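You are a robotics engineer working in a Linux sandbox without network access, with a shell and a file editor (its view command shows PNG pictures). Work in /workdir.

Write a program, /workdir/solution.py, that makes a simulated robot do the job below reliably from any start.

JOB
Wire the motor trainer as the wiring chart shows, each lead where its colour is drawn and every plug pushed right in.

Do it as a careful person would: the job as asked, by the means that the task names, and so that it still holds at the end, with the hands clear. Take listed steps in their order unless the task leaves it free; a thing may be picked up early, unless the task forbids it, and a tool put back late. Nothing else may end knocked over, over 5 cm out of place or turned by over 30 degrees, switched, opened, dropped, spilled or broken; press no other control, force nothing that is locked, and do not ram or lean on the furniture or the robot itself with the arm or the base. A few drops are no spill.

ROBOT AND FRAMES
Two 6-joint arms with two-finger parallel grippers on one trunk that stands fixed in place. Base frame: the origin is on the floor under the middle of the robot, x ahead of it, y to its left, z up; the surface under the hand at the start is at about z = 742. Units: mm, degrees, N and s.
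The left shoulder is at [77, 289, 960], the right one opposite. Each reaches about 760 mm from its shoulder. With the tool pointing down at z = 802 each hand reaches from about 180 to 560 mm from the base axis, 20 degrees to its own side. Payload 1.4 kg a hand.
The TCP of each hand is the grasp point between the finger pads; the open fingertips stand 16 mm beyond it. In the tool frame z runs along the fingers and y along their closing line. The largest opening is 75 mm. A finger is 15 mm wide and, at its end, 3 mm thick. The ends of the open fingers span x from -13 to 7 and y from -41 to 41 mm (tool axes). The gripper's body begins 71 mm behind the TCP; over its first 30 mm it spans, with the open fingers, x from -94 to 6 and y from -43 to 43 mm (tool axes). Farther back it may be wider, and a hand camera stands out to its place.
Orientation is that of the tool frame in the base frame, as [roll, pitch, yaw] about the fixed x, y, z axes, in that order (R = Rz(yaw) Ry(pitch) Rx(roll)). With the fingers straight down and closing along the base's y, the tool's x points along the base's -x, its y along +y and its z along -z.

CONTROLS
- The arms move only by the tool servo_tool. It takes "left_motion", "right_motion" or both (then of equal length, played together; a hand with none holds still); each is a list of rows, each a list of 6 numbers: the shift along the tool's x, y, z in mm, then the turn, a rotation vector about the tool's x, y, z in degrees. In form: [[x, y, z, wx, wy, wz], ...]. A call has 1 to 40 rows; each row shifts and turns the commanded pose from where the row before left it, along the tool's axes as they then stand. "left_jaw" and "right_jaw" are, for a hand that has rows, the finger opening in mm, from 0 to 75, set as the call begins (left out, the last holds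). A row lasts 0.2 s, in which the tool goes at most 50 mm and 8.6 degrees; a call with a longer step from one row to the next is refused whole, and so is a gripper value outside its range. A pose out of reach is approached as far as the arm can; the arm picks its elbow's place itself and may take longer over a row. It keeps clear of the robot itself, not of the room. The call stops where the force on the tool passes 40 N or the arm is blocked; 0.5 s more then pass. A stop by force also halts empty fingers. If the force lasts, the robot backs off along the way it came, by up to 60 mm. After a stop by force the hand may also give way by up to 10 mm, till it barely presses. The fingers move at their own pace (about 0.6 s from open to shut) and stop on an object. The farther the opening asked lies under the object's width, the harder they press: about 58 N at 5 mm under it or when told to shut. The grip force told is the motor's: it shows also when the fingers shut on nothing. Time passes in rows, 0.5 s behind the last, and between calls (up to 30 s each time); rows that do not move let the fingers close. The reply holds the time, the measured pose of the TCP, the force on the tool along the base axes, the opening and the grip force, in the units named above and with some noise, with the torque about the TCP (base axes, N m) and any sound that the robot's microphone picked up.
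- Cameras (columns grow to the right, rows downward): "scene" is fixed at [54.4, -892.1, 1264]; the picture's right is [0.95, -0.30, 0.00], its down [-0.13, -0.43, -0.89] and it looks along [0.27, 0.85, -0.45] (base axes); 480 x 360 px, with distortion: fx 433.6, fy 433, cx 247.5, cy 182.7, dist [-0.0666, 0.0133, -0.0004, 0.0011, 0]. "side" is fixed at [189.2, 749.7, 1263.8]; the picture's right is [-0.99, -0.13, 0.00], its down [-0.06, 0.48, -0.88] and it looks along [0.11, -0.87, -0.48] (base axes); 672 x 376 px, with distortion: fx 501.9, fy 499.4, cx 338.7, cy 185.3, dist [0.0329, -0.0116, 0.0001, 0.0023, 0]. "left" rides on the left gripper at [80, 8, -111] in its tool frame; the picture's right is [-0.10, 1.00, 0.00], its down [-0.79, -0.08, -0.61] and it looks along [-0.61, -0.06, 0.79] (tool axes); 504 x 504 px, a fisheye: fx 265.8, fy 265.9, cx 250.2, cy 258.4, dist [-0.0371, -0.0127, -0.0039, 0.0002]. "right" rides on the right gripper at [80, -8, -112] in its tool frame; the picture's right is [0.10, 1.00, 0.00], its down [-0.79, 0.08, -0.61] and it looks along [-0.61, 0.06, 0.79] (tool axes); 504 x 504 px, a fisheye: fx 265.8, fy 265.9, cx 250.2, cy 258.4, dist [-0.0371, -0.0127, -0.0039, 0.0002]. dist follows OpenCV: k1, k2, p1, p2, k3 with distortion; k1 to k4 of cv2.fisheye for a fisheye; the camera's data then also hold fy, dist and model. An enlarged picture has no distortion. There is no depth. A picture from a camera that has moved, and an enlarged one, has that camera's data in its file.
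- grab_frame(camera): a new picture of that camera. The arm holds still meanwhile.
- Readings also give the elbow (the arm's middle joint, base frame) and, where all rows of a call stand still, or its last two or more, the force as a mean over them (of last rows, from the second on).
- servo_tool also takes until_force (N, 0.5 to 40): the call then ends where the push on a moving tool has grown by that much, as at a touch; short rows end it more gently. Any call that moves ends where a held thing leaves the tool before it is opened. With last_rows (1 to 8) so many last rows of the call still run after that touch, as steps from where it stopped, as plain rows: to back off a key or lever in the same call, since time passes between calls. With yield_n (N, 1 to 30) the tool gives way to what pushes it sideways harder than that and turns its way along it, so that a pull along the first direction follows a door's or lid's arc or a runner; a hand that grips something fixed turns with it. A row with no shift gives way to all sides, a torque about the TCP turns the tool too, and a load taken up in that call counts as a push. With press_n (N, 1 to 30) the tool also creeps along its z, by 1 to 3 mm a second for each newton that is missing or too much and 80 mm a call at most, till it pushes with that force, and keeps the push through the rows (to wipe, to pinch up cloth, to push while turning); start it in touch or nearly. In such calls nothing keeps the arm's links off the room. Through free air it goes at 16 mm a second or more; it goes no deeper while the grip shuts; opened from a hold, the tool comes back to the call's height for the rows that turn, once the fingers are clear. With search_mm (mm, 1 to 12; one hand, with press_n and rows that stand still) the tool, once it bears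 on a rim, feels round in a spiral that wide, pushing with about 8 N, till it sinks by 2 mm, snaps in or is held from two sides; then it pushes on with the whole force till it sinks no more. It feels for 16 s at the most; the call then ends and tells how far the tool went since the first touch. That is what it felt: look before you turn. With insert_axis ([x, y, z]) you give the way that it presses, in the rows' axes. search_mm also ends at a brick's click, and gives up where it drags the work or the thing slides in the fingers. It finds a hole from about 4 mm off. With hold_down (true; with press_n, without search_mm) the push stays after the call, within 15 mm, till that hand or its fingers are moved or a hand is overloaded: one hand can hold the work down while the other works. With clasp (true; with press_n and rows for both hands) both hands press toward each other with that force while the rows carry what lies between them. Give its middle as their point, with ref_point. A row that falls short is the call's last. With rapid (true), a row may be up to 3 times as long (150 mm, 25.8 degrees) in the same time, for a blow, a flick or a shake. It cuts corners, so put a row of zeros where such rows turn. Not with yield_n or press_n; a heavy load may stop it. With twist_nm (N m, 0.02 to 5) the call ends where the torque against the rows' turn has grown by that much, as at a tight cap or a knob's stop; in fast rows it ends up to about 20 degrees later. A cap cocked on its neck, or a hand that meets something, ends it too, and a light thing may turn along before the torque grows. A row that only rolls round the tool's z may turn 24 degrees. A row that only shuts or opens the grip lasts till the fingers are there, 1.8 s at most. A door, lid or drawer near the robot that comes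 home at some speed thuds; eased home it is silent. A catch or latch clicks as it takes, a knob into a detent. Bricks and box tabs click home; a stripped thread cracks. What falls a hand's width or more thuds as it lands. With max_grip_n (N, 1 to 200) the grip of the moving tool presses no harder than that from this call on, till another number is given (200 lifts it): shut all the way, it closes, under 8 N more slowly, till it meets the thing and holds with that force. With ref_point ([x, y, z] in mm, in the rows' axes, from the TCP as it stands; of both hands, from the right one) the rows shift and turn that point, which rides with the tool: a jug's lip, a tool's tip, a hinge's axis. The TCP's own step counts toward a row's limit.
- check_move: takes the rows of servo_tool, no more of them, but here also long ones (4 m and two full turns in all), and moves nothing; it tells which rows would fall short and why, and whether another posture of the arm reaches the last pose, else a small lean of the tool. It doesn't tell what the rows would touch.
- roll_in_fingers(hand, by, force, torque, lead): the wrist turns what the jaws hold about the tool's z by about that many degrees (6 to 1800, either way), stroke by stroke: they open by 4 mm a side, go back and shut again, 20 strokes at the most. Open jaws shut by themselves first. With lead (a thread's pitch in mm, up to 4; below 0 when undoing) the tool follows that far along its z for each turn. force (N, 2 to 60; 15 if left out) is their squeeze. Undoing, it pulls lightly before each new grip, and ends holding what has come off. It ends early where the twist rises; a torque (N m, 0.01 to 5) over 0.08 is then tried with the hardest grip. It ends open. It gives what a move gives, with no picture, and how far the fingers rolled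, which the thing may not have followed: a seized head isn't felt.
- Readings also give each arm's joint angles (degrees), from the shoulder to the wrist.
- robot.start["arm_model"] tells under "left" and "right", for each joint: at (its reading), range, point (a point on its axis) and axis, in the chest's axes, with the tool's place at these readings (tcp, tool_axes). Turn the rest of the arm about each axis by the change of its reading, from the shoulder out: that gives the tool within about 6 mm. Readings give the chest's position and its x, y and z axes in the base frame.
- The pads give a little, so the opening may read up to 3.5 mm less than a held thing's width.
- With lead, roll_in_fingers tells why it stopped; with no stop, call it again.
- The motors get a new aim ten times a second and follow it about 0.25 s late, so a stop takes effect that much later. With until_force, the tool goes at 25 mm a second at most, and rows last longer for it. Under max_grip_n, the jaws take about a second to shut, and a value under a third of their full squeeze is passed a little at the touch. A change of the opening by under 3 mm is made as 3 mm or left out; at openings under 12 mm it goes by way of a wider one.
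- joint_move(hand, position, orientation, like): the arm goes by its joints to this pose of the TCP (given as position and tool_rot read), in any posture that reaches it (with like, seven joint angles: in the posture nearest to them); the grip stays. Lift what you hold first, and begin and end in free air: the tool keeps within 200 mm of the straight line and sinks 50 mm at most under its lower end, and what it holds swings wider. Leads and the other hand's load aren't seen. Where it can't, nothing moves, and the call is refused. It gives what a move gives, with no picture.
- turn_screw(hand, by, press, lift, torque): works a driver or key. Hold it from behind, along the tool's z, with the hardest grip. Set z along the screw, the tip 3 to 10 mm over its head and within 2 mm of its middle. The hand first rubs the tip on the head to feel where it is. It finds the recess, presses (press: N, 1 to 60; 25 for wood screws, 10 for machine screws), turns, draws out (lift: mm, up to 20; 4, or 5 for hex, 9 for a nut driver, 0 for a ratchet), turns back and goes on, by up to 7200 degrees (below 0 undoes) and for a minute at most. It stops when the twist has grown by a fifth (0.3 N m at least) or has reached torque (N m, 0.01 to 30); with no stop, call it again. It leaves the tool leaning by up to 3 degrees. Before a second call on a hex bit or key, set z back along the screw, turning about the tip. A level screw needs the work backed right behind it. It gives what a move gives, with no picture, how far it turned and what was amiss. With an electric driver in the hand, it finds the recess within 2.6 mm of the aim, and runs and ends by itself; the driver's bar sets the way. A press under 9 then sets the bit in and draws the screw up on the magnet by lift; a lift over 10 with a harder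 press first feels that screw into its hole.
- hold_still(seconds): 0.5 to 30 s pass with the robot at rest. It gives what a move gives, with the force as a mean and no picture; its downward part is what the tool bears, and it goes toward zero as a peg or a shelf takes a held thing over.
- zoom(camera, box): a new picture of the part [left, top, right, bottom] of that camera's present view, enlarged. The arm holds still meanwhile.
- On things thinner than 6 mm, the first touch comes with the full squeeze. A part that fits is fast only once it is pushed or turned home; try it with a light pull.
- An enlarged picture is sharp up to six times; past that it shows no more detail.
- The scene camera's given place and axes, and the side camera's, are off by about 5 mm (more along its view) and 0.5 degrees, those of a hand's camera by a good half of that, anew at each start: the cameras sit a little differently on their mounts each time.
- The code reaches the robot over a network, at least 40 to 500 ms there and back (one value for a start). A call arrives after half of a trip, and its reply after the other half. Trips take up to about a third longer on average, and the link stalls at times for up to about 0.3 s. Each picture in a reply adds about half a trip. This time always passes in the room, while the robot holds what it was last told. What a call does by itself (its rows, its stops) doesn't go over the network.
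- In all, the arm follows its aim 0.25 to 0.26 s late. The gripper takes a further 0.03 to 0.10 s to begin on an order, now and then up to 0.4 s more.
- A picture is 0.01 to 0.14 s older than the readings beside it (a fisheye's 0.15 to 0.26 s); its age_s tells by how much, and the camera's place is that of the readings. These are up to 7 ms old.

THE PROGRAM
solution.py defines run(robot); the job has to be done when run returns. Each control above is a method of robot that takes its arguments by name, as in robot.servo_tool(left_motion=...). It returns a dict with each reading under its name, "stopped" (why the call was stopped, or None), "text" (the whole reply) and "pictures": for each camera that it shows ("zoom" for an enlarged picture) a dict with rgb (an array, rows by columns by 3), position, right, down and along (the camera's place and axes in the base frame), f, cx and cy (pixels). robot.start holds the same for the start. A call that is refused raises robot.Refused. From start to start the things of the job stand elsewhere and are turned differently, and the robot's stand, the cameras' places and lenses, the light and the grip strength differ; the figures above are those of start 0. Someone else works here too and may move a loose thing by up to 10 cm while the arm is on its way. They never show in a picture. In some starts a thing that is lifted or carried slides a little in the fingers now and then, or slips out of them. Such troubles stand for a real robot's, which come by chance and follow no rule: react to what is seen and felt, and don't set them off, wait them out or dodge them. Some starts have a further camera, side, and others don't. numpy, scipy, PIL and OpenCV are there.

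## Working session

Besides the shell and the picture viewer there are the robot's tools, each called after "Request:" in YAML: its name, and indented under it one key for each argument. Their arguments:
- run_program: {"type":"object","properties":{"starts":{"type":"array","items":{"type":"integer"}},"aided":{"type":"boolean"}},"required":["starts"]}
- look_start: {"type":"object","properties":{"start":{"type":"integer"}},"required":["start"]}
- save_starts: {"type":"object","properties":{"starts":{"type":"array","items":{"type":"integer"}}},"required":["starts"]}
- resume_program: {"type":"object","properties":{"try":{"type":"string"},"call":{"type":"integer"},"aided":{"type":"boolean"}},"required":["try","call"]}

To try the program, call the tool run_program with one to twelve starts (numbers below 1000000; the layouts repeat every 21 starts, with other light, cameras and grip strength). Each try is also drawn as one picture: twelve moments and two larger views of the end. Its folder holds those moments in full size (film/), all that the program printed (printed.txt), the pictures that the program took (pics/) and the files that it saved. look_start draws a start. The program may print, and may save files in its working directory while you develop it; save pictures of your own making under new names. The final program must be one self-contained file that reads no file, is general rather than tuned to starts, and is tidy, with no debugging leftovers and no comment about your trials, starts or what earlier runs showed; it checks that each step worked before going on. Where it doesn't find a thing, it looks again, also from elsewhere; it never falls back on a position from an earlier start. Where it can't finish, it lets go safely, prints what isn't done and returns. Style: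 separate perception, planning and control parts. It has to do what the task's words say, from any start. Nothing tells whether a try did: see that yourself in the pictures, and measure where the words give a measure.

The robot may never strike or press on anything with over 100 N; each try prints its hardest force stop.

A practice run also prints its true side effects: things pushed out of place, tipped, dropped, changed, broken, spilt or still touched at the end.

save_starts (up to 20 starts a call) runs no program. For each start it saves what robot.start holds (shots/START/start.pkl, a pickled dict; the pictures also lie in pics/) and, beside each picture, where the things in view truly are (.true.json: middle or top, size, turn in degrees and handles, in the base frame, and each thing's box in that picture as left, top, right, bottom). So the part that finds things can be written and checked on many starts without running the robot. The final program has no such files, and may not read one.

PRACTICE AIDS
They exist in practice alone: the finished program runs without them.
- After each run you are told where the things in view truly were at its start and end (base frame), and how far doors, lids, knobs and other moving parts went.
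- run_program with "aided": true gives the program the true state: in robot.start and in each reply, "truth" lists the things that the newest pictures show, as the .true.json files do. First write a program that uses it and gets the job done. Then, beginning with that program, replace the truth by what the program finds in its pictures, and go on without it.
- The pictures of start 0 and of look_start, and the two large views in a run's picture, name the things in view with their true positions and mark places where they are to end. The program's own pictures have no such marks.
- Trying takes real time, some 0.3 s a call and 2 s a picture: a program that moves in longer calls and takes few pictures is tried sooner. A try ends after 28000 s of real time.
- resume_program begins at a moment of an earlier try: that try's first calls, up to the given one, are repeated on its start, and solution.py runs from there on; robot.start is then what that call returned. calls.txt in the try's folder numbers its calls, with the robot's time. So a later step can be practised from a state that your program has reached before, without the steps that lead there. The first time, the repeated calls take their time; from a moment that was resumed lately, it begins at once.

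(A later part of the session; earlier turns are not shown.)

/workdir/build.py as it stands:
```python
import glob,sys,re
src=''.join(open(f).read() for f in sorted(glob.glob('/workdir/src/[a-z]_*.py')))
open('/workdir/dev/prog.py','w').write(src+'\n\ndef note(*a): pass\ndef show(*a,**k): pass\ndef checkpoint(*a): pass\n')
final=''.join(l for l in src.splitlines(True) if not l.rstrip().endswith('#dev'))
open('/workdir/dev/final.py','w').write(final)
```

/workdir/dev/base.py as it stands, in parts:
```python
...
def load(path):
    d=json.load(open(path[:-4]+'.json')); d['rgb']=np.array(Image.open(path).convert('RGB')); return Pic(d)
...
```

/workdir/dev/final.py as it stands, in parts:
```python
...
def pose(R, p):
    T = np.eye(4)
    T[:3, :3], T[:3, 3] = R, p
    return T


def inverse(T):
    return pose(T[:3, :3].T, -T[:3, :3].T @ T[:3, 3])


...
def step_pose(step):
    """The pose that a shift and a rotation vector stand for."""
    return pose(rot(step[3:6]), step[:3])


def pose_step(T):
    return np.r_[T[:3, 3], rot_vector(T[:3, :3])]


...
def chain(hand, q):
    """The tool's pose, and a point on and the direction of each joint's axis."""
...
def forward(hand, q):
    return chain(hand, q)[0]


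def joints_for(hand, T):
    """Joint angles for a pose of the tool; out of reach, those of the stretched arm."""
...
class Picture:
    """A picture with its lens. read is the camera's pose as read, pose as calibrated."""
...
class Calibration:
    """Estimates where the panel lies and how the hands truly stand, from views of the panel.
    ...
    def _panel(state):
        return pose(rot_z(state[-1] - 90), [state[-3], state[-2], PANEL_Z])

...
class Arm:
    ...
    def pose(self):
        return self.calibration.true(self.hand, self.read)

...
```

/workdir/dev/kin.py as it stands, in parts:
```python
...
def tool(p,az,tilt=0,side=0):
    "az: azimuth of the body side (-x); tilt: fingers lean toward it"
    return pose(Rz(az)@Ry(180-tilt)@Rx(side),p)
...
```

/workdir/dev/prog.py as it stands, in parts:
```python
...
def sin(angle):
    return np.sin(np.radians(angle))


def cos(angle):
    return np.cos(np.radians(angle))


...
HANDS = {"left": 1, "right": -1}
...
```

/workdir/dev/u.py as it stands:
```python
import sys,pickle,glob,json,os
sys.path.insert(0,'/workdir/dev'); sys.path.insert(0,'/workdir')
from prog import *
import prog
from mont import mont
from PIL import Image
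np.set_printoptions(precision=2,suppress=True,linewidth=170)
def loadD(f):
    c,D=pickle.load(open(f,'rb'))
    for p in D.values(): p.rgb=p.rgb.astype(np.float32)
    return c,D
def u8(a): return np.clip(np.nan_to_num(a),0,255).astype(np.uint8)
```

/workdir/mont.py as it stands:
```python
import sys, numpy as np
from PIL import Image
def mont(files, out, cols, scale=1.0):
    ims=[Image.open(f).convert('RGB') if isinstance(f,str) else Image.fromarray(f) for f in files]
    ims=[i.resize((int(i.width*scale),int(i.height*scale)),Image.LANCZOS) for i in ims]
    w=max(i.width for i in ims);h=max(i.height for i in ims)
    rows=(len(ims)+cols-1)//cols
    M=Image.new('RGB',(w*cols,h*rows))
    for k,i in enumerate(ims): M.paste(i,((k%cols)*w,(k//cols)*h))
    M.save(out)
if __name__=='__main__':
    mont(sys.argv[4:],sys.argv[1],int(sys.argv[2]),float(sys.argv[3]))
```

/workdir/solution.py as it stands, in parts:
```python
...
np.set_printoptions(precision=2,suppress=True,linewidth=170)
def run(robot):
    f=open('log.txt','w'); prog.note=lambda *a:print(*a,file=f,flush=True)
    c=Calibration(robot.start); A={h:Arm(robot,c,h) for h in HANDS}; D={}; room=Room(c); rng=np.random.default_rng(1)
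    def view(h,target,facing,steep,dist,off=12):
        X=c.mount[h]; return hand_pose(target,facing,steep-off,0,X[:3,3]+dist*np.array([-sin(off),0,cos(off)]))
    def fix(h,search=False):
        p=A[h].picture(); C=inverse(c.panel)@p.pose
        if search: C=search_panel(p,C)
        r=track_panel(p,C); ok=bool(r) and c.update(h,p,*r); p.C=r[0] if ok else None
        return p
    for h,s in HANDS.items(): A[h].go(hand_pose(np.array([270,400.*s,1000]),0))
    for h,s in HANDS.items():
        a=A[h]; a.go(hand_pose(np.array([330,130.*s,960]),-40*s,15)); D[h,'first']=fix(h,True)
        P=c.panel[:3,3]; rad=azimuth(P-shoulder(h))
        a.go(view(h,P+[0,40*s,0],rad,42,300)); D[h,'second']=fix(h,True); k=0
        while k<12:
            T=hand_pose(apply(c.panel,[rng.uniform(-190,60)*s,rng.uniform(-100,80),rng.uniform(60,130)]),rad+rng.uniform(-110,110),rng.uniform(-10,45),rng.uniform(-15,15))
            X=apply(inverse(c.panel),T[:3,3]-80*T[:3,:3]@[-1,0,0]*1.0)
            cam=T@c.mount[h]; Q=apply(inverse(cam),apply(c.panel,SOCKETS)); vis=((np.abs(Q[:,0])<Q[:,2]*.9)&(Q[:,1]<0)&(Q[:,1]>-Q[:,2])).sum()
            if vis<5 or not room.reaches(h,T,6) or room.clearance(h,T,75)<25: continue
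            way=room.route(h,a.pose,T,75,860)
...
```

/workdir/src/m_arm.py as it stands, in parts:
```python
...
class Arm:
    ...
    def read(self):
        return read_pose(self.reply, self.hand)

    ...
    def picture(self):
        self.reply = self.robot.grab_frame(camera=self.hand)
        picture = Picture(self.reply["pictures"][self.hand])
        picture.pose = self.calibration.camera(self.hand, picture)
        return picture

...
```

Request:
run_program:
  starts: [0,3,9,10,14,18,19,20]

```text
start 0: the program crashed; ended at 11 s after 6 calls; force stops 0; side effects: none; picture: runs/015_start0/film.png
truly, at the start (base frame, mm): red patch lead middle [292.0, 246.0, 745.0]; red plug middle [250.0, 156.0, 748.0], turned 162.0 degrees; red plug middle [290.0, 151.0, 748.0], turned 164.0 degrees; black patch lead middle [350.0, 220.0, 745.0]; black plug middle [329.0, 126.0, 748.0], turned -4.0 degrees; black plug middle [371.0, 125.0, 748.0], turned 2.0 degrees; yellow patch lead middle [534.0, 247.0, 745.0]; yellow plug middle [467.0, 177.0, 748.0], turned -29.0 degrees; yellow plug middle [503.0, 155.0, 748.0], turned -29.0 degrees; green patch lead middle [274.0, -375.0, 745.0]; green plug middle [234.0, -287.0, 748.0], turned -169.0 degrees; green plug middle [275.0, -278.0, 748.0], turned 13.0 degrees; blue patch lead middle [358.0, -416.0, 745.0]; blue plug middle [352.0, -319.0, 748.0], turned -9.0 degrees; blue plug middle [393.0, -326.0, 748.0], turned 170.0 degrees; orange patch lead middle [425.0, -369.0, 745.0]
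truly, at the end (base frame, mm): red patch lead middle [292.0, 246.0, 745.0]; red plug middle [250.0, 156.0, 748.0], turned 162.0 degrees; red plug middle [290.0, 151.0, 748.0], turned 164.0 degrees; black patch lead middle [350.0, 220.0, 745.0]; black plug middle [329.0, 126.0, 748.0], turned -4.0 degrees; black plug middle [371.0, 125.0, 748.0], turned 2.0 degrees; yellow patch lead middle [534.0, 247.0, 745.0]; yellow plug middle [467.0, 177.0, 748.0], turned -29.0 degrees; yellow plug middle [503.0, 155.0, 748.0], turned -29.0 degrees; green patch lead middle [274.0, -375.0, 745.0]; green plug middle [234.0, -287.0, 748.0], turned -169.0 degrees; green plug middle [275.0, -278.0, 748.0], turned 13.0 degrees; blue patch lead middle [358.0, -416.0, 745.0]; blue plug middle [352.0, -319.0, 748.0], turned -9.0 degrees; blue plug middle [393.0, -326.0, 748.0], turned 170.0 degrees; orange patch lead middle [425.0, -369.0, 745.0]
Traceback (most recent call last):
  File "solution.py", line 25, in run
    way=room.route(h,a.pose,T,75,860)
                     ^^^^^^
  File "/workdir/dev/prog.py", line 617, in pose
    return self.calibration.true(self.hand, self.read)
                                            ^^^^^^^^^
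  File "/workdir/dev/prog.py", line 613, in read
    return read_pose(self.reply, self.hand)
  File "/workdir/dev/prog.py", line 201, in read_pose
    R = Rotation.from_euler("xyz", reply[hand + "_tool_rot"], degrees=True).as_matrix()
                                   ~~~~~^^^^^^^^^^^^^^^^^^^^
KeyError: 'left_tool_rot'

start 3: the program crashed; ended at 11 s after 6 calls; force stops 0; side effects: none; picture: runs/015_start3/film.png
truly, at the start (base frame, mm): red patch lead middle [320.0, 318.0, 745.0]; red plug middle [308.0, 222.0, 748.0], turned 6.0 degrees; red plug middle [350.0, 226.0, 748.0], turned 6.0 degrees; black patch lead middle [421.0, 268.0, 745.0]; black plug middle [388.0, 177.0, 748.0], turned -6.0 degrees; black plug middle [430.0, 172.0, 748.0], turned 169.0 degrees; yellow patch lead middle [545.0, 288.0, 745.0]; yellow plug middle [499.0, 203.0, 748.0], turned -14.0 degrees; yellow plug middle [539.0, 191.0, 748.0], turned -14.0 degrees; green patch lead middle [377.0, -335.0, 746.0]; green plug middle [316.0, -252.0, 748.0], turned 25.0 degrees; green plug middle [359.0, -247.0, 748.0], turned 28.0 degrees; blue patch lead middle [429.0, -326.0, 746.0]; blue plug middle [400.0, -241.0, 748.0], turned -140.0 degrees; blue plug middle [438.0, -223.0, 748.0], turned -175.0 degrees; orange patch lead middle [515.0, -321.0, 745.0]
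truly, at the end (base frame, mm): red patch lead middle [320.0, 318.0, 745.0]; red plug middle [308.0, 222.0, 748.0], turned 6.0 degrees; red plug middle [350.0, 226.0, 748.0], turned 6.0 degrees; black patch lead middle [421.0, 268.0, 745.0]; black plug middle [388.0, 177.0, 748.0], turned -6.0 degrees; black plug middle [430.0, 172.0, 748.0], turned 169.0 degrees; yellow patch lead middle [545.0, 288.0, 745.0]; yellow plug middle [499.0, 203.0, 748.0], turned -14.0 degrees; yellow plug middle [539.0, 191.0, 748.0], turned -14.0 degrees; green patch lead middle [377.0, -335.0, 746.0]; green plug middle [316.0, -252.0, 748.0], turned 25.0 degrees; green plug middle [359.0, -247.0, 748.0], turned 28.0 degrees; blue patch lead middle [429.0, -326.0, 746.0]; blue plug middle [400.0, -241.0, 748.0], turned -140.0 degrees; blue plug middle [438.0, -223.0, 748.0], turned -175.0 degrees; orange patch lead middle [515.0, -321.0, 745.0]
Traceback (most recent call last):
  File "solution.py", line 25, in run
    way=room.route(h,a.pose,T,75,860)
                     ^^^^^^
  File "/workdir/dev/prog.py", line 617, in pose
    return self.calibration.true(self.hand, self.read)
                                            ^^^^^^^^^
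  File "/workdir/dev/prog.py", line 613, in read
    return read_pose(self.reply, self.hand)
  File "/workdir/dev/prog.py", line 201, in read_pose
    R = Rotation.from_euler("xyz", reply[hand + "_tool_rot"], degrees=True).as_matrix()
                                   ~~~~~^^^^^^^^^^^^^^^^^^^^
KeyError: 'left_tool_rot'

start 9: the program crashed; ended at 8 s after 6 calls; force stops 0; side effects: none; picture: runs/015_start9/film.png
truly, at the start (base frame, mm): red patch lead middle [462.0, 220.0, 745.0]; red plug middle [427.0, 129.0, 748.0], turned -8.0 degrees; red plug middle [468.0, 123.0, 748.0], turned -8.0 degrees; black patch lead middle [541.0, 231.0, 745.0]; black plug middle [508.0, 140.0, 748.0], turned -6.0 degrees; black plug middle [550.0, 135.0, 748.0], turned 169.0 degrees; yellow patch lead middle [684.0, 214.0, 745.0]; yellow plug middle [653.0, 122.0, 748.0], turned -4.0 degrees; yellow plug middle [695.0, 118.0, 748.0], turned -4.0 degrees; green patch lead middle [459.0, -378.0, 745.0]; green plug middle [397.0, -303.0, 748.0], turned -157.0 degrees; green plug middle [435.0, -284.0, 748.0], turned 29.0 degrees; blue patch lead middle [540.0, -423.0, 746.0]; blue plug middle [518.0, -328.0, 748.0], turned 0.0 degrees; blue plug middle [561.0, -329.0, 748.0], turned -1.0 degrees; orange patch lead middle [580.0, -384.0, 745.0]
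truly, at the end (base frame, mm): red patch lead middle [462.0, 220.0, 745.0]; red plug middle [427.0, 129.0, 748.0], turned -8.0 degrees; red plug middle [468.0, 123.0, 748.0], turned -8.0 degrees; black patch lead middle [541.0, 231.0, 745.0]; black plug middle [508.0, 140.0, 748.0], turned -6.0 degrees; black plug middle [550.0, 135.0, 748.0], turned 169.0 degrees; yellow patch lead middle [684.0, 214.0, 745.0]; yellow plug middle [653.0, 122.0, 748.0], turned -4.0 degrees; yellow plug middle [695.0, 118.0, 748.0], turned -4.0 degrees; green patch lead middle [459.0, -378.0, 745.0]; green plug middle [397.0, -303.0, 748.0], turned -157.0 degrees; green plug middle [435.0, -284.0, 748.0], turned 29.0 degrees; blue patch lead middle [540.0, -423.0, 746.0]; blue plug middle [518.0, -328.0, 748.0], turned 0.0 degrees; blue plug middle [561.0, -329.0, 748.0], turned -1.0 degrees; orange patch lead middle [580.0, -384.0, 745.0]
Traceback (most recent call last):
  File "solution.py", line 25, in run
    way=room.route(h,a.pose,T,75,860)
                     ^^^^^^
  File "/workdir/dev/prog.py", line 617, in pose
    return self.calibration.true(self.hand, self.read)
                                            ^^^^^^^^^
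  File "/workdir/dev/prog.py", line 613, in read
    return read_pose(self.reply, self.hand)
  File "/workdir/dev/prog.py", line 201, in read_pose
    R = Rotation.from_euler("xyz", reply[hand + "_tool_rot"], degrees=True).as_matrix()
                                   ~~~~~^^^^^^^^^^^^^^^^^^^^
KeyError: 'left_tool_rot'

start 10: the program crashed; ended at 10 s after 6 calls; force stops 0; side effects: none; picture: runs/015_start10/film.png
truly, at the start (base frame, mm): red patch lead middle [323.0, 354.0, 746.0]; red plug middle [270.0, 272.0, 748.0], turned 160.0 degrees; red plug middle [303.0, 263.0, 748.0], turned 156.0 degrees; black patch lead middle [372.0, 319.0, 746.0]; black plug middle [358.0, 225.0, 748.0], turned 3.0 degrees; black plug middle [399.0, 225.0, 748.0], turned 3.0 degrees; yellow patch lead middle [491.0, 323.0, 745.0]; yellow plug middle [453.0, 234.0, 748.0], turned -9.0 degrees; yellow plug middle [494.0, 227.0, 748.0], turned -9.0 degrees; green patch lead middle [304.0, -280.0, 745.0]; green plug middle [278.0, -187.0, 748.0], turned -178.0 degrees; green plug middle [320.0, -185.0, 748.0], turned 4.0 degrees; blue patch lead middle [392.0, -315.0, 745.0]; blue plug middle [358.0, -224.0, 748.0], turned 8.0 degrees; blue plug middle [399.0, -219.0, 748.0], turned -173.0 degrees; orange patch lead middle [506.0, -150.0, 745.0]
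truly, at the end (base frame, mm): red patch lead middle [323.0, 354.0, 746.0]; red plug middle [270.0, 272.0, 748.0], turned 160.0 degrees; red plug middle [303.0, 263.0, 748.0], turned 156.0 degrees; black patch lead middle [372.0, 319.0, 746.0]; black plug middle [358.0, 225.0, 748.0], turned 3.0 degrees; black plug middle [399.0, 225.0, 748.0], turned 3.0 degrees; yellow patch lead middle [491.0, 323.0, 745.0]; yellow plug middle [453.0, 234.0, 748.0], turned -9.0 degrees; yellow plug middle [494.0, 227.0, 748.0], turned -9.0 degrees; green patch lead middle [304.0, -280.0, 745.0]; green plug middle [278.0, -187.0, 748.0], turned -178.0 degrees; green plug middle [320.0, -185.0, 748.0], turned 4.0 degrees; blue patch lead middle [392.0, -315.0, 745.0]; blue plug middle [358.0, -224.0, 748.0], turned 8.0 degrees; blue plug middle [399.0, -219.0, 748.0], turned -173.0 degrees; orange patch lead middle [506.0, -150.0, 745.0]
Traceback (most recent call last):
  File "solution.py", line 25, in run
    way=room.route(h,a.pose,T,75,860)
                     ^^^^^^
  File "/workdir/dev/prog.py", line 617, in pose
    return self.calibration.true(self.hand, self.read)
                                            ^^^^^^^^^
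  File "/workdir/dev/prog.py", line 613, in read
    return read_pose(self.reply, self.hand)
  File "/workdir/dev/prog.py", line 201, in read_pose
    R = Rotation.from_euler("xyz", reply[hand + "_tool_rot"], degrees=True).as_matrix()
                                   ~~~~~^^^^^^^^^^^^^^^^^^^^
KeyError: 'left_tool_rot'

start 14: the program crashed; ended at 10 s after 6 calls; force stops 0; side effects: none; picture: runs/015_start14/film.png
truly, at the start (base frame, mm): red patch lead middle [308.0, 398.0, 745.0]; red plug middle [278.0, 305.0, 748.0], turned -5.0 degrees; red plug middle [320.0, 301.0, 748.0], turned -5.0 degrees; black patch lead middle [372.0, 368.0, 745.0]; black plug middle [352.0, 273.0, 748.0], turned 1.0 degrees; black plug middle [394.0, 273.0, 748.0], turned 179.0 degrees; yellow patch lead middle [478.0, 417.0, 745.0]; yellow plug middle [442.0, 327.0, 748.0], turned -8.0 degrees; yellow plug middle [484.0, 320.0, 748.0], turned -7.0 degrees; green patch lead middle [296.0, -268.0, 745.0]; green plug middle [259.0, -178.0, 748.0], turned -172.0 degrees; green plug middle [301.0, -171.0, 748.0], turned 10.0 degrees; blue patch lead middle [378.0, -237.0, 745.0]; blue plug middle [359.0, -142.0, 748.0], turned -1.0 degrees; blue plug middle [401.0, -143.0, 748.0], turned 178.0 degrees; orange patch lead middle [478.0, -248.0, 745.0]
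truly, at the end (base frame, mm): red patch lead middle [308.0, 398.0, 745.0]; red plug middle [278.0, 305.0, 748.0], turned -5.0 degrees; red plug middle [320.0, 301.0, 748.0], turned -5.0 degrees; black patch lead middle [372.0, 368.0, 745.0]; black plug middle [352.0, 273.0, 748.0], turned 1.0 degrees; black plug middle [394.0, 273.0, 748.0], turned 179.0 degrees; yellow patch lead middle [478.0, 417.0, 745.0]; yellow plug middle [442.0, 327.0, 748.0], turned -8.0 degrees; yellow plug middle [484.0, 320.0, 748.0], turned -7.0 degrees; green patch lead middle [296.0, -268.0, 745.0]; green plug middle [259.0, -178.0, 748.0], turned -172.0 degrees; green plug middle [301.0, -171.0, 748.0], turned 10.0 degrees; blue patch lead middle [378.0, -237.0, 745.0]; blue plug middle [359.0, -142.0, 748.0], turned -1.0 degrees; blue plug middle [401.0, -143.0, 748.0], turned 178.0 degrees; orange patch lead middle [478.0, -248.0, 745.0]
Traceback (most recent call last):
  File "solution.py", line 25, in run
    way=room.route(h,a.pose,T,75,860)
                     ^^^^^^
  File "/workdir/dev/prog.py", line 617, in pose
    return self.calibration.true(self.hand, self.read)
                                            ^^^^^^^^^
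  File "/workdir/dev/prog.py", line 613, in read
    return read_pose(self.reply, self.hand)
  File "/workdir/dev/prog.py", line 201, in read_pose
    R = Rotation.from_euler("xyz", reply[hand + "_tool_rot"], degrees=True).as_matrix()
                                   ~~~~~^^^^^^^^^^^^^^^^^^^^
KeyError: 'left_tool_rot'

start 18: the program crashed; ended at 12 s after 6 calls; force stops 0; side effects: none; picture: runs/015_start18/film.png
truly, at the start (base frame, mm): red patch lead middle [403.0, 350.0, 745.0]; red plug middle [356.0, 265.0, 748.0], turned 162.0 degrees; red plug middle [396.0, 254.0, 748.0], turned -146.0 degrees; black patch lead middle [392.0, 250.0, 745.0]; black plug middle [340.0, 169.0, 748.0], turned -16.0 degrees; black plug middle [380.0, 154.0, 748.0], turned 11.0 degrees; yellow patch lead middle [589.0, 314.0, 745.0]; yellow plug middle [607.0, 218.0, 748.0], turned 24.0 degrees; yellow plug middle [645.0, 235.0, 748.0], turned 25.0 degrees; green patch lead middle [404.0, -292.0, 745.0]; green plug middle [361.0, -205.0, 748.0], turned -167.0 degrees; green plug middle [402.0, -195.0, 748.0], turned 15.0 degrees; blue patch lead middle [492.0, -309.0, 746.0]; blue plug middle [456.0, -217.0, 748.0], turned 8.0 degrees; blue plug middle [492.0, -215.0, 748.0], turned 9.0 degrees; orange patch lead middle [544.0, -298.0, 747.0]
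truly, at the end (base frame, mm): red patch lead middle [403.0, 350.0, 745.0]; red plug middle [356.0, 265.0, 748.0], turned 162.0 degrees; red plug middle [396.0, 254.0, 748.0], turned -146.0 degrees; black patch lead middle [392.0, 250.0, 745.0]; black plug middle [340.0, 169.0, 748.0], turned -16.0 degrees; black plug middle [380.0, 154.0, 748.0], turned 11.0 degrees; yellow patch lead middle [589.0, 314.0, 745.0]; yellow plug middle [607.0, 218.0, 748.0], turned 24.0 degrees; yellow plug middle [645.0, 235.0, 748.0], turned 25.0 degrees; green patch lead middle [404.0, -292.0, 745.0]; green plug middle [361.0, -205.0, 748.0], turned -167.0 degrees; green plug middle [402.0, -195.0, 748.0], turned 15.0 degrees; blue patch lead middle [492.0, -309.0, 746.0]; blue plug middle [456.0, -217.0, 748.0], turned 8.0 degrees; blue plug middle [492.0, -215.0, 748.0], turned 9.0 degrees; orange patch lead middle [544.0, -298.0, 747.0]
Traceback (most recent call last):
  File "solution.py", line 25, in run
    way=room.route(h,a.pose,T,75,860)
                     ^^^^^^
  File "/workdir/dev/prog.py", line 617, in pose
    return self.calibration.true(self.hand, self.read)
                                            ^^^^^^^^^
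  File "/workdir/dev/prog.py", line 613, in read
    return read_pose(self.reply, self.hand)
  File "/workdir/dev/prog.py", line 201, in read_pose
    R = Rotation.from_euler("xyz", reply[hand + "_tool_rot"], degrees=True).as_matrix()
                                   ~~~~~^^^^^^^^^^^^^^^^^^^^
KeyError: 'left_tool_rot'

start 19: the program crashed; ended at 10 s after 6 calls; force stops 0; side effects: none; picture: runs/015_start19/film.png
truly, at the start (base frame, mm): red patch lead middle [204.0, 250.0, 745.0]; red plug middle [187.0, 154.0, 748.0], turned 3.0 degrees; red plug middle [228.0, 156.0, 748.0], turned 3.0 degrees; black patch lead middle [348.0, 255.0, 745.0]; black plug middle [301.0, 171.0, 748.0], turned -15.0 degrees; black plug middle [341.0, 158.0, 748.0], turned 159.0 degrees; yellow patch lead middle [415.0, 251.0, 745.0]; yellow plug middle [399.0, 155.0, 748.0], turned 4.0 degrees; yellow plug middle [441.0, 157.0, 748.0], turned 5.0 degrees; green patch lead middle [247.0, -406.0, 745.0]; green plug middle [224.0, -312.0, 748.0], turned 180.0 degrees; green plug middle [266.0, -311.0, 748.0], turned 2.0 degrees; blue patch lead middle [322.0, -393.0, 745.0]; blue plug middle [312.0, -297.0, 748.0], turned -6.0 degrees; blue plug middle [353.0, -302.0, 748.0], turned 173.0 degrees; orange patch lead middle [427.0, -385.0, 745.0]
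truly, at the end (base frame, mm): red patch lead middle [204.0, 250.0, 745.0]; red plug middle [187.0, 154.0, 748.0], turned 3.0 degrees; red plug middle [228.0, 156.0, 748.0], turned 3.0 degrees; black patch lead middle [348.0, 255.0, 745.0]; black plug middle [301.0, 171.0, 748.0], turned -15.0 degrees; black plug middle [341.0, 158.0, 748.0], turned 159.0 degrees; yellow patch lead middle [415.0, 251.0, 745.0]; yellow plug middle [399.0, 155.0, 748.0], turned 4.0 degrees; yellow plug middle [441.0, 157.0, 748.0], turned 5.0 degrees; green patch lead middle [247.0, -406.0, 745.0]; green plug middle [224.0, -312.0, 748.0], turned 180.0 degrees; green plug middle [266.0, -311.0, 748.0], turned 2.0 degrees; blue patch lead middle [322.0, -393.0, 745.0]; blue plug middle [312.0, -297.0, 748.0], turned -6.0 degrees; blue plug middle [353.0, -302.0, 748.0], turned 173.0 degrees; orange patch lead middle [427.0, -385.0, 745.0]
Traceback (most recent call last):
  File "solution.py", line 25, in run
    way=room.route(h,a.pose,T,75,860)
                     ^^^^^^
  File "/workdir/dev/prog.py", line 617, in pose
    return self.calibration.true(self.hand, self.read)
                                            ^^^^^^^^^
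  File "/workdir/dev/prog.py", line 613, in read
    return read_pose(self.reply, self.hand)
  File "/workdir/dev/prog.py", line 201, in read_pose
    R = Rotation.from_euler("xyz", reply[hand + "_tool_rot"], degrees=True).as_matrix()
                                   ~~~~~^^^^^^^^^^^^^^^^^^^^
KeyError: 'left_tool_rot'

start 20: the program crashed; ended at 9 s after 6 calls; force stops 0; side effects: none; picture: runs/015_start20/film.png
truly, at the start (base frame, mm): red patch lead middle [298.0, 197.0, 745.0]; red plug middle [321.0, 102.0, 748.0], turned 27.0 degrees; red plug middle [358.0, 121.0, 748.0], turned 27.0 degrees; black patch lead middle [436.0, 220.0, 745.0]; black plug middle [417.0, 125.0, 748.0], turned 3.0 degrees; black plug middle [459.0, 126.0, 748.0], turned 178.0 degrees; yellow patch lead middle [510.0, 216.0, 745.0]; yellow plug middle [541.0, 124.0, 748.0], turned 33.0 degrees; yellow plug middle [577.0, 146.0, 748.0], turned 33.0 degrees; green patch lead middle [311.0, -424.0, 745.0]; green plug middle [300.0, -327.0, 748.0], turned 173.0 degrees; green plug middle [342.0, -332.0, 748.0], turned -5.0 degrees; blue patch lead middle [440.0, -405.0, 745.0]; blue plug middle [406.0, -314.0, 748.0], turned 8.0 degrees; blue plug middle [448.0, -308.0, 748.0], turned -173.0 degrees; orange patch lead middle [560.0, -388.0, 745.0]
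truly, at the end (base frame, mm): red patch lead middle [298.0, 197.0, 745.0]; red plug middle [321.0, 102.0, 748.0], turned 27.0 degrees; red plug middle [358.0, 121.0, 748.0], turned 27.0 degrees; black patch lead middle [436.0, 220.0, 745.0]; black plug middle [417.0, 125.0, 748.0], turned 3.0 degrees; black plug middle [459.0, 126.0, 748.0], turned 178.0 degrees; yellow patch lead middle [510.0, 216.0, 745.0]; yellow plug middle [541.0, 124.0, 748.0], turned 33.0 degrees; yellow plug middle [577.0, 146.0, 748.0], turned 33.0 degrees; green patch lead middle [311.0, -424.0, 745.0]; green plug middle [300.0, -327.0, 748.0], turned 173.0 degrees; green plug middle [342.0, -332.0, 748.0], turned -5.0 degrees; blue patch lead middle [440.0, -405.0, 745.0]; blue plug middle [406.0, -314.0, 748.0], turned 8.0 degrees; blue plug middle [448.0, -308.0, 748.0], turned -173.0 degrees; orange patch lead middle [560.0, -388.0, 745.0]
Traceback (most recent call last):
  File "solution.py", line 25, in run
    way=room.route(h,a.pose,T,75,860)
                     ^^^^^^
  File "/workdir/dev/prog.py", line 617, in pose
    return self.calibration.true(self.hand, self.read)
                                            ^^^^^^^^^
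  File "/workdir/dev/prog.py", line 613, in read
    return read_pose(self.reply, self.hand)
  File "/workdir/dev/prog.py", line 201, in read_pose
    R = Rotation.from_euler("xyz", reply[hand + "_tool_rot"], degrees=True).as_matrix()
                                   ~~~~~^^^^^^^^^^^^^^^^^^^^
KeyError: 'left_tool_rot'
```

```bash
cd /workdir; for d in runs/015_*; do echo $d $(grep chi $d/log.txt | awk '{printf "%d ", $2}'); grep -E "STOP|tight" $d/log.txt; done
```

```text
runs/015_start0 1 2
runs/015_start10 1 8
runs/015_start14 1 9
runs/015_start18 1 3
runs/015_start19 0 4
runs/015_start20 1
runs/015_start3 0 2
runs/015_start9 0
```

```bash
cd /workdir; python3 - <<'E'
s=open('src/m_arm.py').read()
s=s.replace('''        self.reply = self.robot.grab_frame(camera=self.hand)
        picture = Picture(self.reply["pictures"][self.hand])
''','''        picture = Picture(self.robot.grab_frame(camera=self.hand)["pictures"][self.hand])
''')
open('src/m_arm.py','w').write(s)
s=open('solution.py').read()
s=s.replace("def run(robot):","def run(robot):\n    try: main(robot)\n    except Exception:\n        import traceback; traceback.print_exc(file=open('err.txt','w')); print('ERR')\ndef main(robot):")
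open('solution.py','w').write(s)
E
python3 build.py; cat runs/015_start9/log.txt; python3 mont.py v/a.png 4 0.6 runs/015_start9/pics/00[1-9]*.png runs/015_start20/pics/00[1-9]*.png; cat runs/015_start20/log.txt
```

```text
  track 119 84 0.20186670035514304
  track 238 199 0.1553166713001317
  fix left [-89.35 -25.05  59.85   0.04   1.65  -2.68] [0.71 0.78 0.83 0.21 0.21 0.17]
     chi 0.9371201390344344 [495.13 -85.97   2.24]
  track 130 94 0.1515812430917584
  track 201 156 0.12312864500145282
  fix left [-52.28 -62.01  39.36   1.16   2.78  -2.11] [0.77 0.77 0.87 0.23 0.24 0.17]
     chi 1.7654777026233661 [441.7  -89.13   1.24]
```

Request:
run_program:
  starts: [0]

```text
start 0: the program ran to its end; ended at 146 s after 76 calls; force stops 0; side effects: none; picture: runs/016_start0/film.png
truly, at the start (base frame, mm): red patch lead middle [292.0, 246.0, 745.0]; red plug middle [250.0, 156.0, 748.0], turned 162.0 degrees; red plug middle [290.0, 151.0, 748.0], turned 164.0 degrees; black patch lead middle [350.0, 220.0, 745.0]; black plug middle [329.0, 126.0, 748.0], turned -4.0 degrees; black plug middle [371.0, 125.0, 748.0], turned 2.0 degrees; yellow patch lead middle [534.0, 247.0, 745.0]; yellow plug middle [467.0, 177.0, 748.0], turned -29.0 degrees; yellow plug middle [503.0, 155.0, 748.0], turned -29.0 degrees; green patch lead middle [274.0, -375.0, 745.0]; green plug middle [234.0, -287.0, 748.0], turned -169.0 degrees; green plug middle [275.0, -278.0, 748.0], turned 13.0 degrees; blue patch lead middle [358.0, -416.0, 745.0]; blue plug middle [352.0, -319.0, 748.0], turned -9.0 degrees; blue plug middle [393.0, -326.0, 748.0], turned 170.0 degrees; orange patch lead middle [425.0, -369.0, 745.0]
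truly, at the end (base frame, mm): red patch lead middle [292.0, 246.0, 745.0]; red plug middle [250.0, 156.0, 748.0], turned 162.0 degrees; red plug middle [290.0, 151.0, 748.0], turned 164.0 degrees; black patch lead middle [350.0, 220.0, 745.0]; black plug middle [329.0, 126.0, 748.0], turned -4.0 degrees; black plug middle [371.0, 125.0, 748.0], turned 2.0 degrees; yellow patch lead middle [534.0, 247.0, 745.0]; yellow plug middle [467.0, 177.0, 748.0], turned -29.0 degrees; yellow plug middle [503.0, 155.0, 748.0], turned -29.0 degrees; green patch lead middle [274.0, -375.0, 745.0]; green plug middle [234.0, -287.0, 748.0], turned -169.0 degrees; green plug middle [275.0, -278.0, 748.0], turned 13.0 degrees; blue patch lead middle [358.0, -416.0, 745.0]; blue plug middle [352.0, -319.0, 748.0], turned -9.0 degrees; blue plug middle [393.0, -326.0, 748.0], turned 170.0 degrees; orange patch lead middle [425.0, -369.0, 745.0]
```

View /workdir/v/a.png

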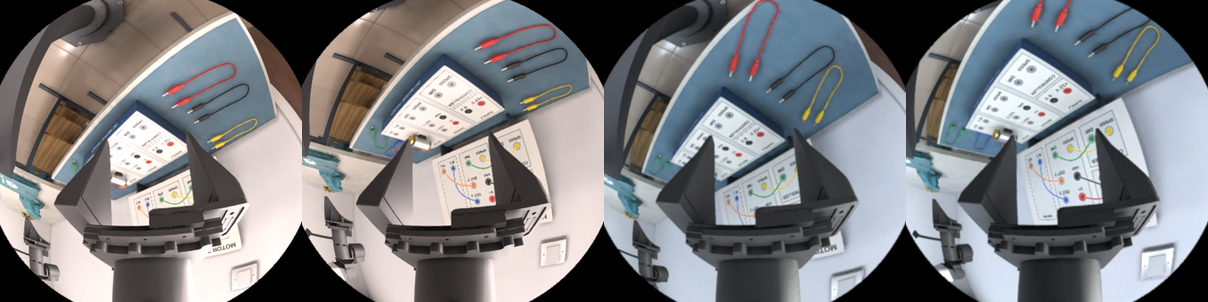

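```bash
cd /workdir; sed -i "s/a.go(hand_pose(np.array(\[330,130.\*s,960\]),-40\*s,15))/a.go(view(h,np.array([430,30.*s,792]),-25*s,42,340))/" solution.py; grep -n "430,30" solution.py | cut -c1-120; grep chi runs/016_start0/log.txt | awk '{printf "%d ", $2}'
```

```text
21:        a=A[h]; a.go(view(h,np.array([430,30.*s,792]),-25*s,42,340)); D[h,'first']=fix(h,True)
1 2 7 3 6 6 9 5 3 13 8 17 6 10 8 14 8 2 6 0 2 8 3 4 3 4 5 3 3 5 4 3 5 3 
```

Request:
run_program:
  starts: [3,9,10,18,19,33]

```text
start 3: the program ran to its end; ended at 153 s after 76 calls; force stops 0; side effects: none; picture: runs/017_start3/film.png
truly, at the start (base frame, mm): red patch lead middle [320.0, 318.0, 745.0]; red plug middle [308.0, 222.0, 748.0], turned 6.0 degrees; red plug middle [350.0, 226.0, 748.0], turned 6.0 degrees; black patch lead middle [421.0, 268.0, 745.0]; black plug middle [388.0, 177.0, 748.0], turned -6.0 degrees; black plug middle [430.0, 172.0, 748.0], turned 169.0 degrees; yellow patch lead middle [545.0, 288.0, 745.0]; yellow plug middle [499.0, 203.0, 748.0], turned -14.0 degrees; yellow plug middle [539.0, 191.0, 748.0], turned -14.0 degrees; green patch lead middle [377.0, -335.0, 746.0]; green plug middle [316.0, -252.0, 748.0], turned 25.0 degrees; green plug middle [359.0, -247.0, 748.0], turned 28.0 degrees; blue patch lead middle [429.0, -326.0, 746.0]; blue plug middle [400.0, -241.0, 748.0], turned -140.0 degrees; blue plug middle [438.0, -223.0, 748.0], turned -175.0 degrees; orange patch lead middle [515.0, -321.0, 745.0]
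truly, at the end (base frame, mm): red patch lead middle [320.0, 318.0, 745.0]; red plug middle [308.0, 222.0, 748.0], turned 6.0 degrees; red plug middle [350.0, 226.0, 748.0], turned 6.0 degrees; black patch lead middle [421.0, 268.0, 745.0]; black plug middle [388.0, 177.0, 748.0], turned -6.0 degrees; black plug middle [430.0, 172.0, 748.0], turned 169.0 degrees; yellow patch lead middle [545.0, 288.0, 745.0]; yellow plug middle [499.0, 203.0, 748.0], turned -14.0 degrees; yellow plug middle [539.0, 191.0, 748.0], turned -14.0 degrees; green patch lead middle [377.0, -335.0, 746.0]; green plug middle [316.0, -252.0, 748.0], turned 25.0 degrees; green plug middle [359.0, -247.0, 748.0], turned 28.0 degrees; blue patch lead middle [429.0, -326.0, 746.0]; blue plug middle [400.0, -241.0, 748.0], turned -140.0 degrees; blue plug middle [438.0, -223.0, 748.0], turned -175.0 degrees; orange patch lead middle [515.0, -321.0, 745.0]

start 9: the program ran to its end; ended at 144 s after 76 calls; force stops 0; side effects: none; picture: runs/017_start9/film.png
truly, at the start (base frame, mm): red patch lead middle [462.0, 220.0, 745.0]; red plug middle [427.0, 129.0, 748.0], turned -8.0 degrees; red plug middle [468.0, 123.0, 748.0], turned -8.0 degrees; black patch lead middle [541.0, 231.0, 745.0]; black plug middle [508.0, 140.0, 748.0], turned -6.0 degrees; black plug middle [550.0, 135.0, 748.0], turned 169.0 degrees; yellow patch lead middle [684.0, 214.0, 745.0]; yellow plug middle [653.0, 122.0, 748.0], turned -4.0 degrees; yellow plug middle [695.0, 118.0, 748.0], turned -4.0 degrees; green patch lead middle [459.0, -378.0, 745.0]; green plug middle [397.0, -303.0, 748.0], turned -157.0 degrees; green plug middle [435.0, -284.0, 748.0], turned 29.0 degrees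; blue patch lead middle [540.0, -423.0, 746.0]; blue plug middle [518.0, -328.0, 748.0], turned 0.0 degrees; blue plug middle [561.0, -329.0, 748.0], turned -1.0 degrees; orange patch lead middle [580.0, -384.0, 745.0]
truly, at the end (base frame, mm): red patch lead middle [462.0, 220.0, 745.0]; red plug middle [427.0, 129.0, 748.0], turned -8.0 degrees; red plug middle [468.0, 123.0, 748.0], turned -8.0 degrees; black patch lead middle [541.0, 231.0, 745.0]; black plug middle [508.0, 140.0, 748.0], turned -6.0 degrees; black plug middle [550.0, 135.0, 748.0], turned 169.0 degrees; yellow patch lead middle [684.0, 214.0, 745.0]; yellow plug middle [653.0, 122.0, 748.0], turned -4.0 degrees; yellow plug middle [695.0, 118.0, 748.0], turned -4.0 degrees; green patch lead middle [459.0, -378.0, 745.0]; green plug middle [397.0, -303.0, 748.0], turned -157.0 degrees; green plug middle [435.0, -284.0, 748.0], turned 29.0 degrees; blue patch lead middle [540.0, -423.0, 746.0]; blue plug middle [518.0, -328.0, 748.0], turned 0.0 degrees; blue plug middle [561.0, -329.0, 748.0], turned -1.0 degrees; orange patch lead middle [580.0, -384.0, 745.0]

start 10: the program ran to its end; ended at 147 s after 76 calls; force stops 0; side effects: none; picture: runs/017_start10/film.png
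truly, at the start (base frame, mm): red patch lead middle [323.0, 354.0, 746.0]; red plug middle [270.0, 272.0, 748.0], turned 160.0 degrees; red plug middle [303.0, 263.0, 748.0], turned 156.0 degrees; black patch lead middle [372.0, 319.0, 746.0]; black plug middle [358.0, 225.0, 748.0], turned 3.0 degrees; black plug middle [399.0, 225.0, 748.0], turned 3.0 degrees; yellow patch lead middle [491.0, 323.0, 745.0]; yellow plug middle [453.0, 234.0, 748.0], turned -9.0 degrees; yellow plug middle [494.0, 227.0, 748.0], turned -9.0 degrees; green patch lead middle [304.0, -280.0, 745.0]; green plug middle [278.0, -187.0, 748.0], turned -178.0 degrees; green plug middle [320.0, -185.0, 748.0], turned 4.0 degrees; blue patch lead middle [392.0, -315.0, 745.0]; blue plug middle [358.0, -224.0, 748.0], turned 8.0 degrees; blue plug middle [399.0, -219.0, 748.0], turned -173.0 degrees; orange patch lead middle [506.0, -150.0, 745.0]
truly, at the end (base frame, mm): red patch lead middle [323.0, 354.0, 746.0]; red plug middle [270.0, 272.0, 748.0], turned 160.0 degrees; red plug middle [303.0, 263.0, 748.0], turned 156.0 degrees; black patch lead middle [372.0, 319.0, 746.0]; black plug middle [358.0, 225.0, 748.0], turned 3.0 degrees; black plug middle [399.0, 225.0, 748.0], turned 3.0 degrees; yellow patch lead middle [491.0, 323.0, 745.0]; yellow plug middle [453.0, 234.0, 748.0], turned -9.0 degrees; yellow plug middle [494.0, 227.0, 748.0], turned -9.0 degrees; green patch lead middle [304.0, -280.0, 745.0]; green plug middle [278.0, -187.0, 748.0], turned -178.0 degrees; green plug middle [320.0, -185.0, 748.0], turned 4.0 degrees; blue patch lead middle [392.0, -315.0, 745.0]; blue plug middle [358.0, -224.0, 748.0], turned 8.0 degrees; blue plug middle [399.0, -219.0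, 748.0], turned -173.0 degrees; orange patch lead middle [506.0, -150.0, 745.0]

start 18: the program ran to its end; ended at 153 s after 76 calls; force stops 0; side effects: none; picture: runs/017_start18/film.png
truly, at the start (base frame, mm): red patch lead middle [403.0, 350.0, 745.0]; red plug middle [356.0, 265.0, 748.0], turned 162.0 degrees; red plug middle [396.0, 254.0, 748.0], turned -146.0 degrees; black patch lead middle [392.0, 250.0, 745.0]; black plug middle [340.0, 169.0, 748.0], turned -16.0 degrees; black plug middle [380.0, 154.0, 748.0], turned 11.0 degrees; yellow patch lead middle [589.0, 314.0, 745.0]; yellow plug middle [607.0, 218.0, 748.0], turned 24.0 degrees; yellow plug middle [645.0, 235.0, 748.0], turned 25.0 degrees; green patch lead middle [404.0, -292.0, 745.0]; green plug middle [361.0, -205.0, 748.0], turned -167.0 degrees; green plug middle [402.0, -195.0, 748.0], turned 15.0 degrees; blue patch lead middle [492.0, -309.0, 746.0]; blue plug middle [456.0, -217.0, 748.0], turned 8.0 degrees; blue plug middle [492.0, -215.0, 748.0], turned 9.0 degrees; orange patch lead middle [544.0, -298.0, 747.0]
truly, at the end (base frame, mm): red patch lead middle [403.0, 350.0, 745.0]; red plug middle [356.0, 265.0, 748.0], turned 162.0 degrees; red plug middle [396.0, 254.0, 748.0], turned -146.0 degrees; black patch lead middle [392.0, 250.0, 745.0]; black plug middle [340.0, 169.0, 748.0], turned -16.0 degrees; black plug middle [380.0, 154.0, 748.0], turned 11.0 degrees; yellow patch lead middle [589.0, 314.0, 745.0]; yellow plug middle [607.0, 218.0, 748.0], turned 24.0 degrees; yellow plug middle [645.0, 235.0, 748.0], turned 25.0 degrees; green patch lead middle [404.0, -292.0, 745.0]; green plug middle [361.0, -205.0, 748.0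], turned -167.0 degrees; green plug middle [402.0, -195.0, 748.0], turned 15.0 degrees; blue patch lead middle [492.0, -309.0, 746.0]; blue plug middle [456.0, -217.0, 748.0], turned 8.0 degrees; blue plug middle [492.0, -215.0, 748.0], turned 9.0 degrees; orange patch lead middle [544.0, -298.0, 747.0]

start 19: the program ran to its end; ended at 128 s after 76 calls; force stops 0; side effects: none; picture: runs/017_start19/film.png
truly, at the start (base frame, mm): red patch lead middle [204.0, 250.0, 745.0]; red plug middle [187.0, 154.0, 748.0], turned 3.0 degrees; red plug middle [228.0, 156.0, 748.0], turned 3.0 degrees; black patch lead middle [348.0, 255.0, 745.0]; black plug middle [301.0, 171.0, 748.0], turned -15.0 degrees; black plug middle [341.0, 158.0, 748.0], turned 159.0 degrees; yellow patch lead middle [415.0, 251.0, 745.0]; yellow plug middle [399.0, 155.0, 748.0], turned 4.0 degrees; yellow plug middle [441.0, 157.0, 748.0], turned 5.0 degrees; green patch lead middle [247.0, -406.0, 745.0]; green plug middle [224.0, -312.0, 748.0], turned 180.0 degrees; green plug middle [266.0, -311.0, 748.0], turned 2.0 degrees; blue patch lead middle [322.0, -393.0, 745.0]; blue plug middle [312.0, -297.0, 748.0], turned -6.0 degrees; blue plug middle [353.0, -302.0, 748.0], turned 173.0 degrees; orange patch lead middle [427.0, -385.0, 745.0]
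truly, at the end (base frame, mm): red patch lead middle [204.0, 250.0, 745.0]; red plug middle [187.0, 154.0, 748.0], turned 3.0 degrees; red plug middle [228.0, 156.0, 748.0], turned 3.0 degrees; black patch lead middle [348.0, 255.0, 745.0]; black plug middle [301.0, 171.0, 748.0], turned -15.0 degrees; black plug middle [341.0, 158.0, 748.0], turned 159.0 degrees; yellow patch lead middle [415.0, 251.0, 745.0]; yellow plug middle [399.0, 155.0, 748.0], turned 4.0 degrees; yellow plug middle [441.0, 157.0, 748.0], turned 5.0 degrees; green patch lead middle [247.0, -406.0, 745.0]; green plug middle [224.0, -312.0, 748.0], turned 180.0 degrees; green plug middle [266.0, -311.0, 748.0], turned 2.0 degrees; blue patch lead middle [322.0, -393.0, 745.0]; blue plug middle [312.0, -297.0, 748.0], turned -6.0 degrees; blue plug middle [353.0, -302.0, 748.0], turned 173.0 degrees; orange patch lead middle [427.0, -385.0, 745.0]

start 33: the program ran to its end; ended at 141 s after 76 calls; force stops 0; side effects: none; picture: runs/017_start33/film.png
truly, at the start (base frame, mm): red patch lead middle [197.0, 266.0, 745.0]; red plug middle [176.0, 171.0, 748.0], turned 0.0 degrees; red plug middle [218.0, 171.0, 748.0], turned 0.0 degrees; black patch lead middle [363.0, 288.0, 745.0]; black plug middle [295.0, 219.0, 748.0], turned -30.0 degrees; black plug middle [330.0, 197.0, 748.0], turned 144.0 degrees; yellow patch lead middle [456.0, 301.0, 745.0]; yellow plug middle [398.0, 223.0, 748.0], turned -23.0 degrees; yellow plug middle [436.0, 206.0, 748.0], turned -23.0 degrees; green patch lead middle [201.0, -336.0, 745.0]; green plug middle [206.0, -239.0, 748.0], turned 163.0 degrees; green plug middle [247.0, -251.0, 748.0], turned -15.0 degrees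; blue patch lead middle [350.0, -354.0, 746.0]; blue plug middle [308.0, -271.0, 748.0], turned 12.0 degrees; blue plug middle [343.0, -255.0, 748.0], turned 12.0 degrees; orange patch lead middle [382.0, -372.0, 746.0]
truly, at the end (base frame, mm): red patch lead middle [197.0, 266.0, 745.0]; red plug middle [176.0, 171.0, 748.0], turned 0.0 degrees; red plug middle [218.0, 171.0, 748.0], turned 0.0 degrees; black patch lead middle [363.0, 288.0, 745.0]; black plug middle [295.0, 219.0, 748.0], turned -30.0 degrees; black plug middle [330.0, 197.0, 748.0], turned 144.0 degrees; yellow patch lead middle [456.0, 301.0, 745.0]; yellow plug middle [398.0, 223.0, 748.0], turned -23.0 degrees; yellow plug middle [436.0, 206.0, 748.0], turned -23.0 degrees; green patch lead middle [201.0, -336.0, 745.0]; green plug middle [206.0, -239.0, 748.0], turned 163.0 degrees; green plug middle [247.0, -251.0, 748.0], turned -15.0 degrees; blue patch lead middle [350.0, -354.0, 746.0]; blue plug middle [308.0, -271.0, 748.0], turned 12.0 degrees; blue plug middle [343.0, -255.0, 748.0], turned 12.0 degrees; orange patch lead middle [382.0, -372.0, 746.0]
```

```bash
cd /workdir; for d in runs/017_*; do echo $d $(grep chi $d/log.txt | awk '{printf "%d ", $2}'); grep -E "STOP|tight" $d/log.txt; cat $d/err.txt 2>/dev/null | tail -3; done
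```

```text
runs/017_start10 2 5 3 5 9 4 1 4 5 1 15 2 4 4 5 6 7 2 2 1 6 8 2 4 5 18 2 16 2 1 3 6 4
runs/017_start18 2 2 2 2 3 8 13 6 2 17 1 1 14 7 5 2 0 1 1 14 6 6 7 13 9 8 5 3 18 14 2 8
runs/017_start19 0 5 3 1 8 4 2 12 6 17 17 12 7 4 19 28 5 9 10 9 6 12 10 2 4 6 22 3 3 5 29 7 11
runs/017_start3 0 2 0 3 5 4 5 3 14 11 12 4 3 8 24 2 4 2 5 2 6 2 6 7 1 7 3 5 4 2 6 9
runs/017_start33 1 2 3 2 1 1 3 3 8 8 7 5 3 4 3 28 4 3 3 3 1 5 2 1 2 3 5 10 1 5 2 6 10 1
runs/017_start9 1 0 3 2 1 0 7 10 3 3 2 15 1 5 14 6 1 4 2 1 7 4 0 11 5 10 3 3 2 8 2 2 1
```

```bash
cd /workdir/dev; cat > t7.py <<'E'
from u import *
def true2(h,read,e,extra):
    q=joints_for(h,read); tool,points,axes=chain(h,q)
    mid=np.array([points[1:3].mean(0),points[2:4].mean(0),points[4],points[4]+70*tool[:3,2]])
    bend=e[:6].copy()
    for j in range(1,5):
        lever=Calibration.LINK_WEIGHTS[j-1:]@(mid[j-1:]-points[j]); tq=lever[0]*axes[j,1]-lever[1]*axes[j,0]; bend[j]+=e[5+j]*tq
        if extra==1 and j>=3: bend[j]+=e[22+j-3]*np.tanh(tq/.05)
    if extra==2: bend+=e[22:28]*np.radians(q-[30,30,90,40,90,0])
    if extra==3: bend+=e[22:28]*np.sin(np.radians(q))+e[28:34]*np.cos(np.radians(q))
    base=pose(np.eye(3),points[0])
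    return base@step_pose(e[16:22])@inverse(base)@forward(h,q+bend)@step_pose(e[10:16])
for f in sorted(glob.glob('../runs/01[67]_*/D.pkl'))[:5]:
    c,D=pickle.load(open(f,'rb'))
    for h in HANDS:
        O=[(p.read@inverse(c.read_mount[h]),p.C@inverse(c.mount[h])) for k,p in D.items() if k[0]==h and getattr(p,'C',None) is not None and k[1] not in('chart','table')]
        out=[]
        for extra in (0,1,2,3):
            def fn(x): 
                W=c._panel(x[-3:]); return np.r_[np.concatenate([pose_step(inverse(W@s)@true2(h,r,x,extra))/[.5,.5,.5,.15,.15,.15] for r,s in O]),(x[:22]-c.ARM_MEAN)/c.ARM_SPREAD,x[22:34]/1,(x[-3:]-c.state[-3:])/10]
            s=least_squares(fn,np.r_[c.ARM_MEAN,np.zeros(12),c.state[-3:]],max_nfev=6); r=s.fun[:6*len(O)].reshape(-1,6)*[.5,.5,.5,.15,.15,.15]
            out.append('%.2f/%.2f'%(r[:,:3].std(),r[:,3:].std()))
            if extra==0: sag=s.x[6:10]; sd=r.std(0)
        print(f[8:19],h,out,sag,sd)
E
time python3 t7.py
```

```text
016_start0/ left ['0.68/0.12', '0.67/0.12', '0.67/0.12', '0.65/0.12'] [0.06 0.01 0.35 0.86] [0.77 0.75 0.48 0.14 0.09 0.13]
016_start0/ right ['0.48/0.11', '0.45/0.11', '0.43/0.09', '0.41/0.08'] [ 0.06 -0.02  0.48  0.72] [0.54 0.55 0.29 0.11 0.08 0.13]
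017_start10 left ['0.58/0.12', '0.55/0.11', '0.55/0.11', '0.52/0.10'] [0.09 0.03 0.48 0.79] [0.59 0.66 0.46 0.12 0.13 0.1 ]
017_start10 right ['0.54/0.12', '0.52/0.12', '0.53/0.12', '0.50/0.12'] [0.06 0.05 0.5  0.65] [0.55 0.65 0.37 0.11 0.09 0.16]
017_start18 left ['0.65/0.11', '0.60/0.11', '0.64/0.11', '0.63/0.11'] [0.09 0.05 0.31 0.69] [0.75 0.71 0.45 0.13 0.09 0.1 ]
017_start18 right ['0.77/0.14', '0.77/0.14', '0.71/0.13', '0.69/0.13'] [ 0.08 -0.02  0.47  1.43] [0.72 0.96 0.6  0.15 0.15 0.13]
017_start19 left ['0.69/0.17', '0.70/0.16', '0.66/0.17', '0.63/0.16'] [0.08 0.   0.46 0.97] [0.64 0.84 0.55 0.24 0.12 0.11]
017_start19 right ['0.65/0.19', '0.65/0.19', '0.61/0.18', '0.59/0.17'] [0.09 0.   0.48 0.6 ] [0.65 0.86 0.31 0.15 0.11 0.27]
017_start3/ left ['0.59/0.10', '0.57/0.10', '0.57/0.09', '0.56/0.09'] [0.04 0.02 0.3  0.9 ] [0.6  0.79 0.25 0.09 0.1  0.11]
017_start3/ right ['0.47/0.11', '0.47/0.11', '0.43/0.11', '0.40/0.10'] [0.07 0.02 0.47 0.82] [0.44 0.64 0.23 0.1  0.1  0.12]
real	0m34.671s
user	0m34.570s
sys	0m0.123s
```

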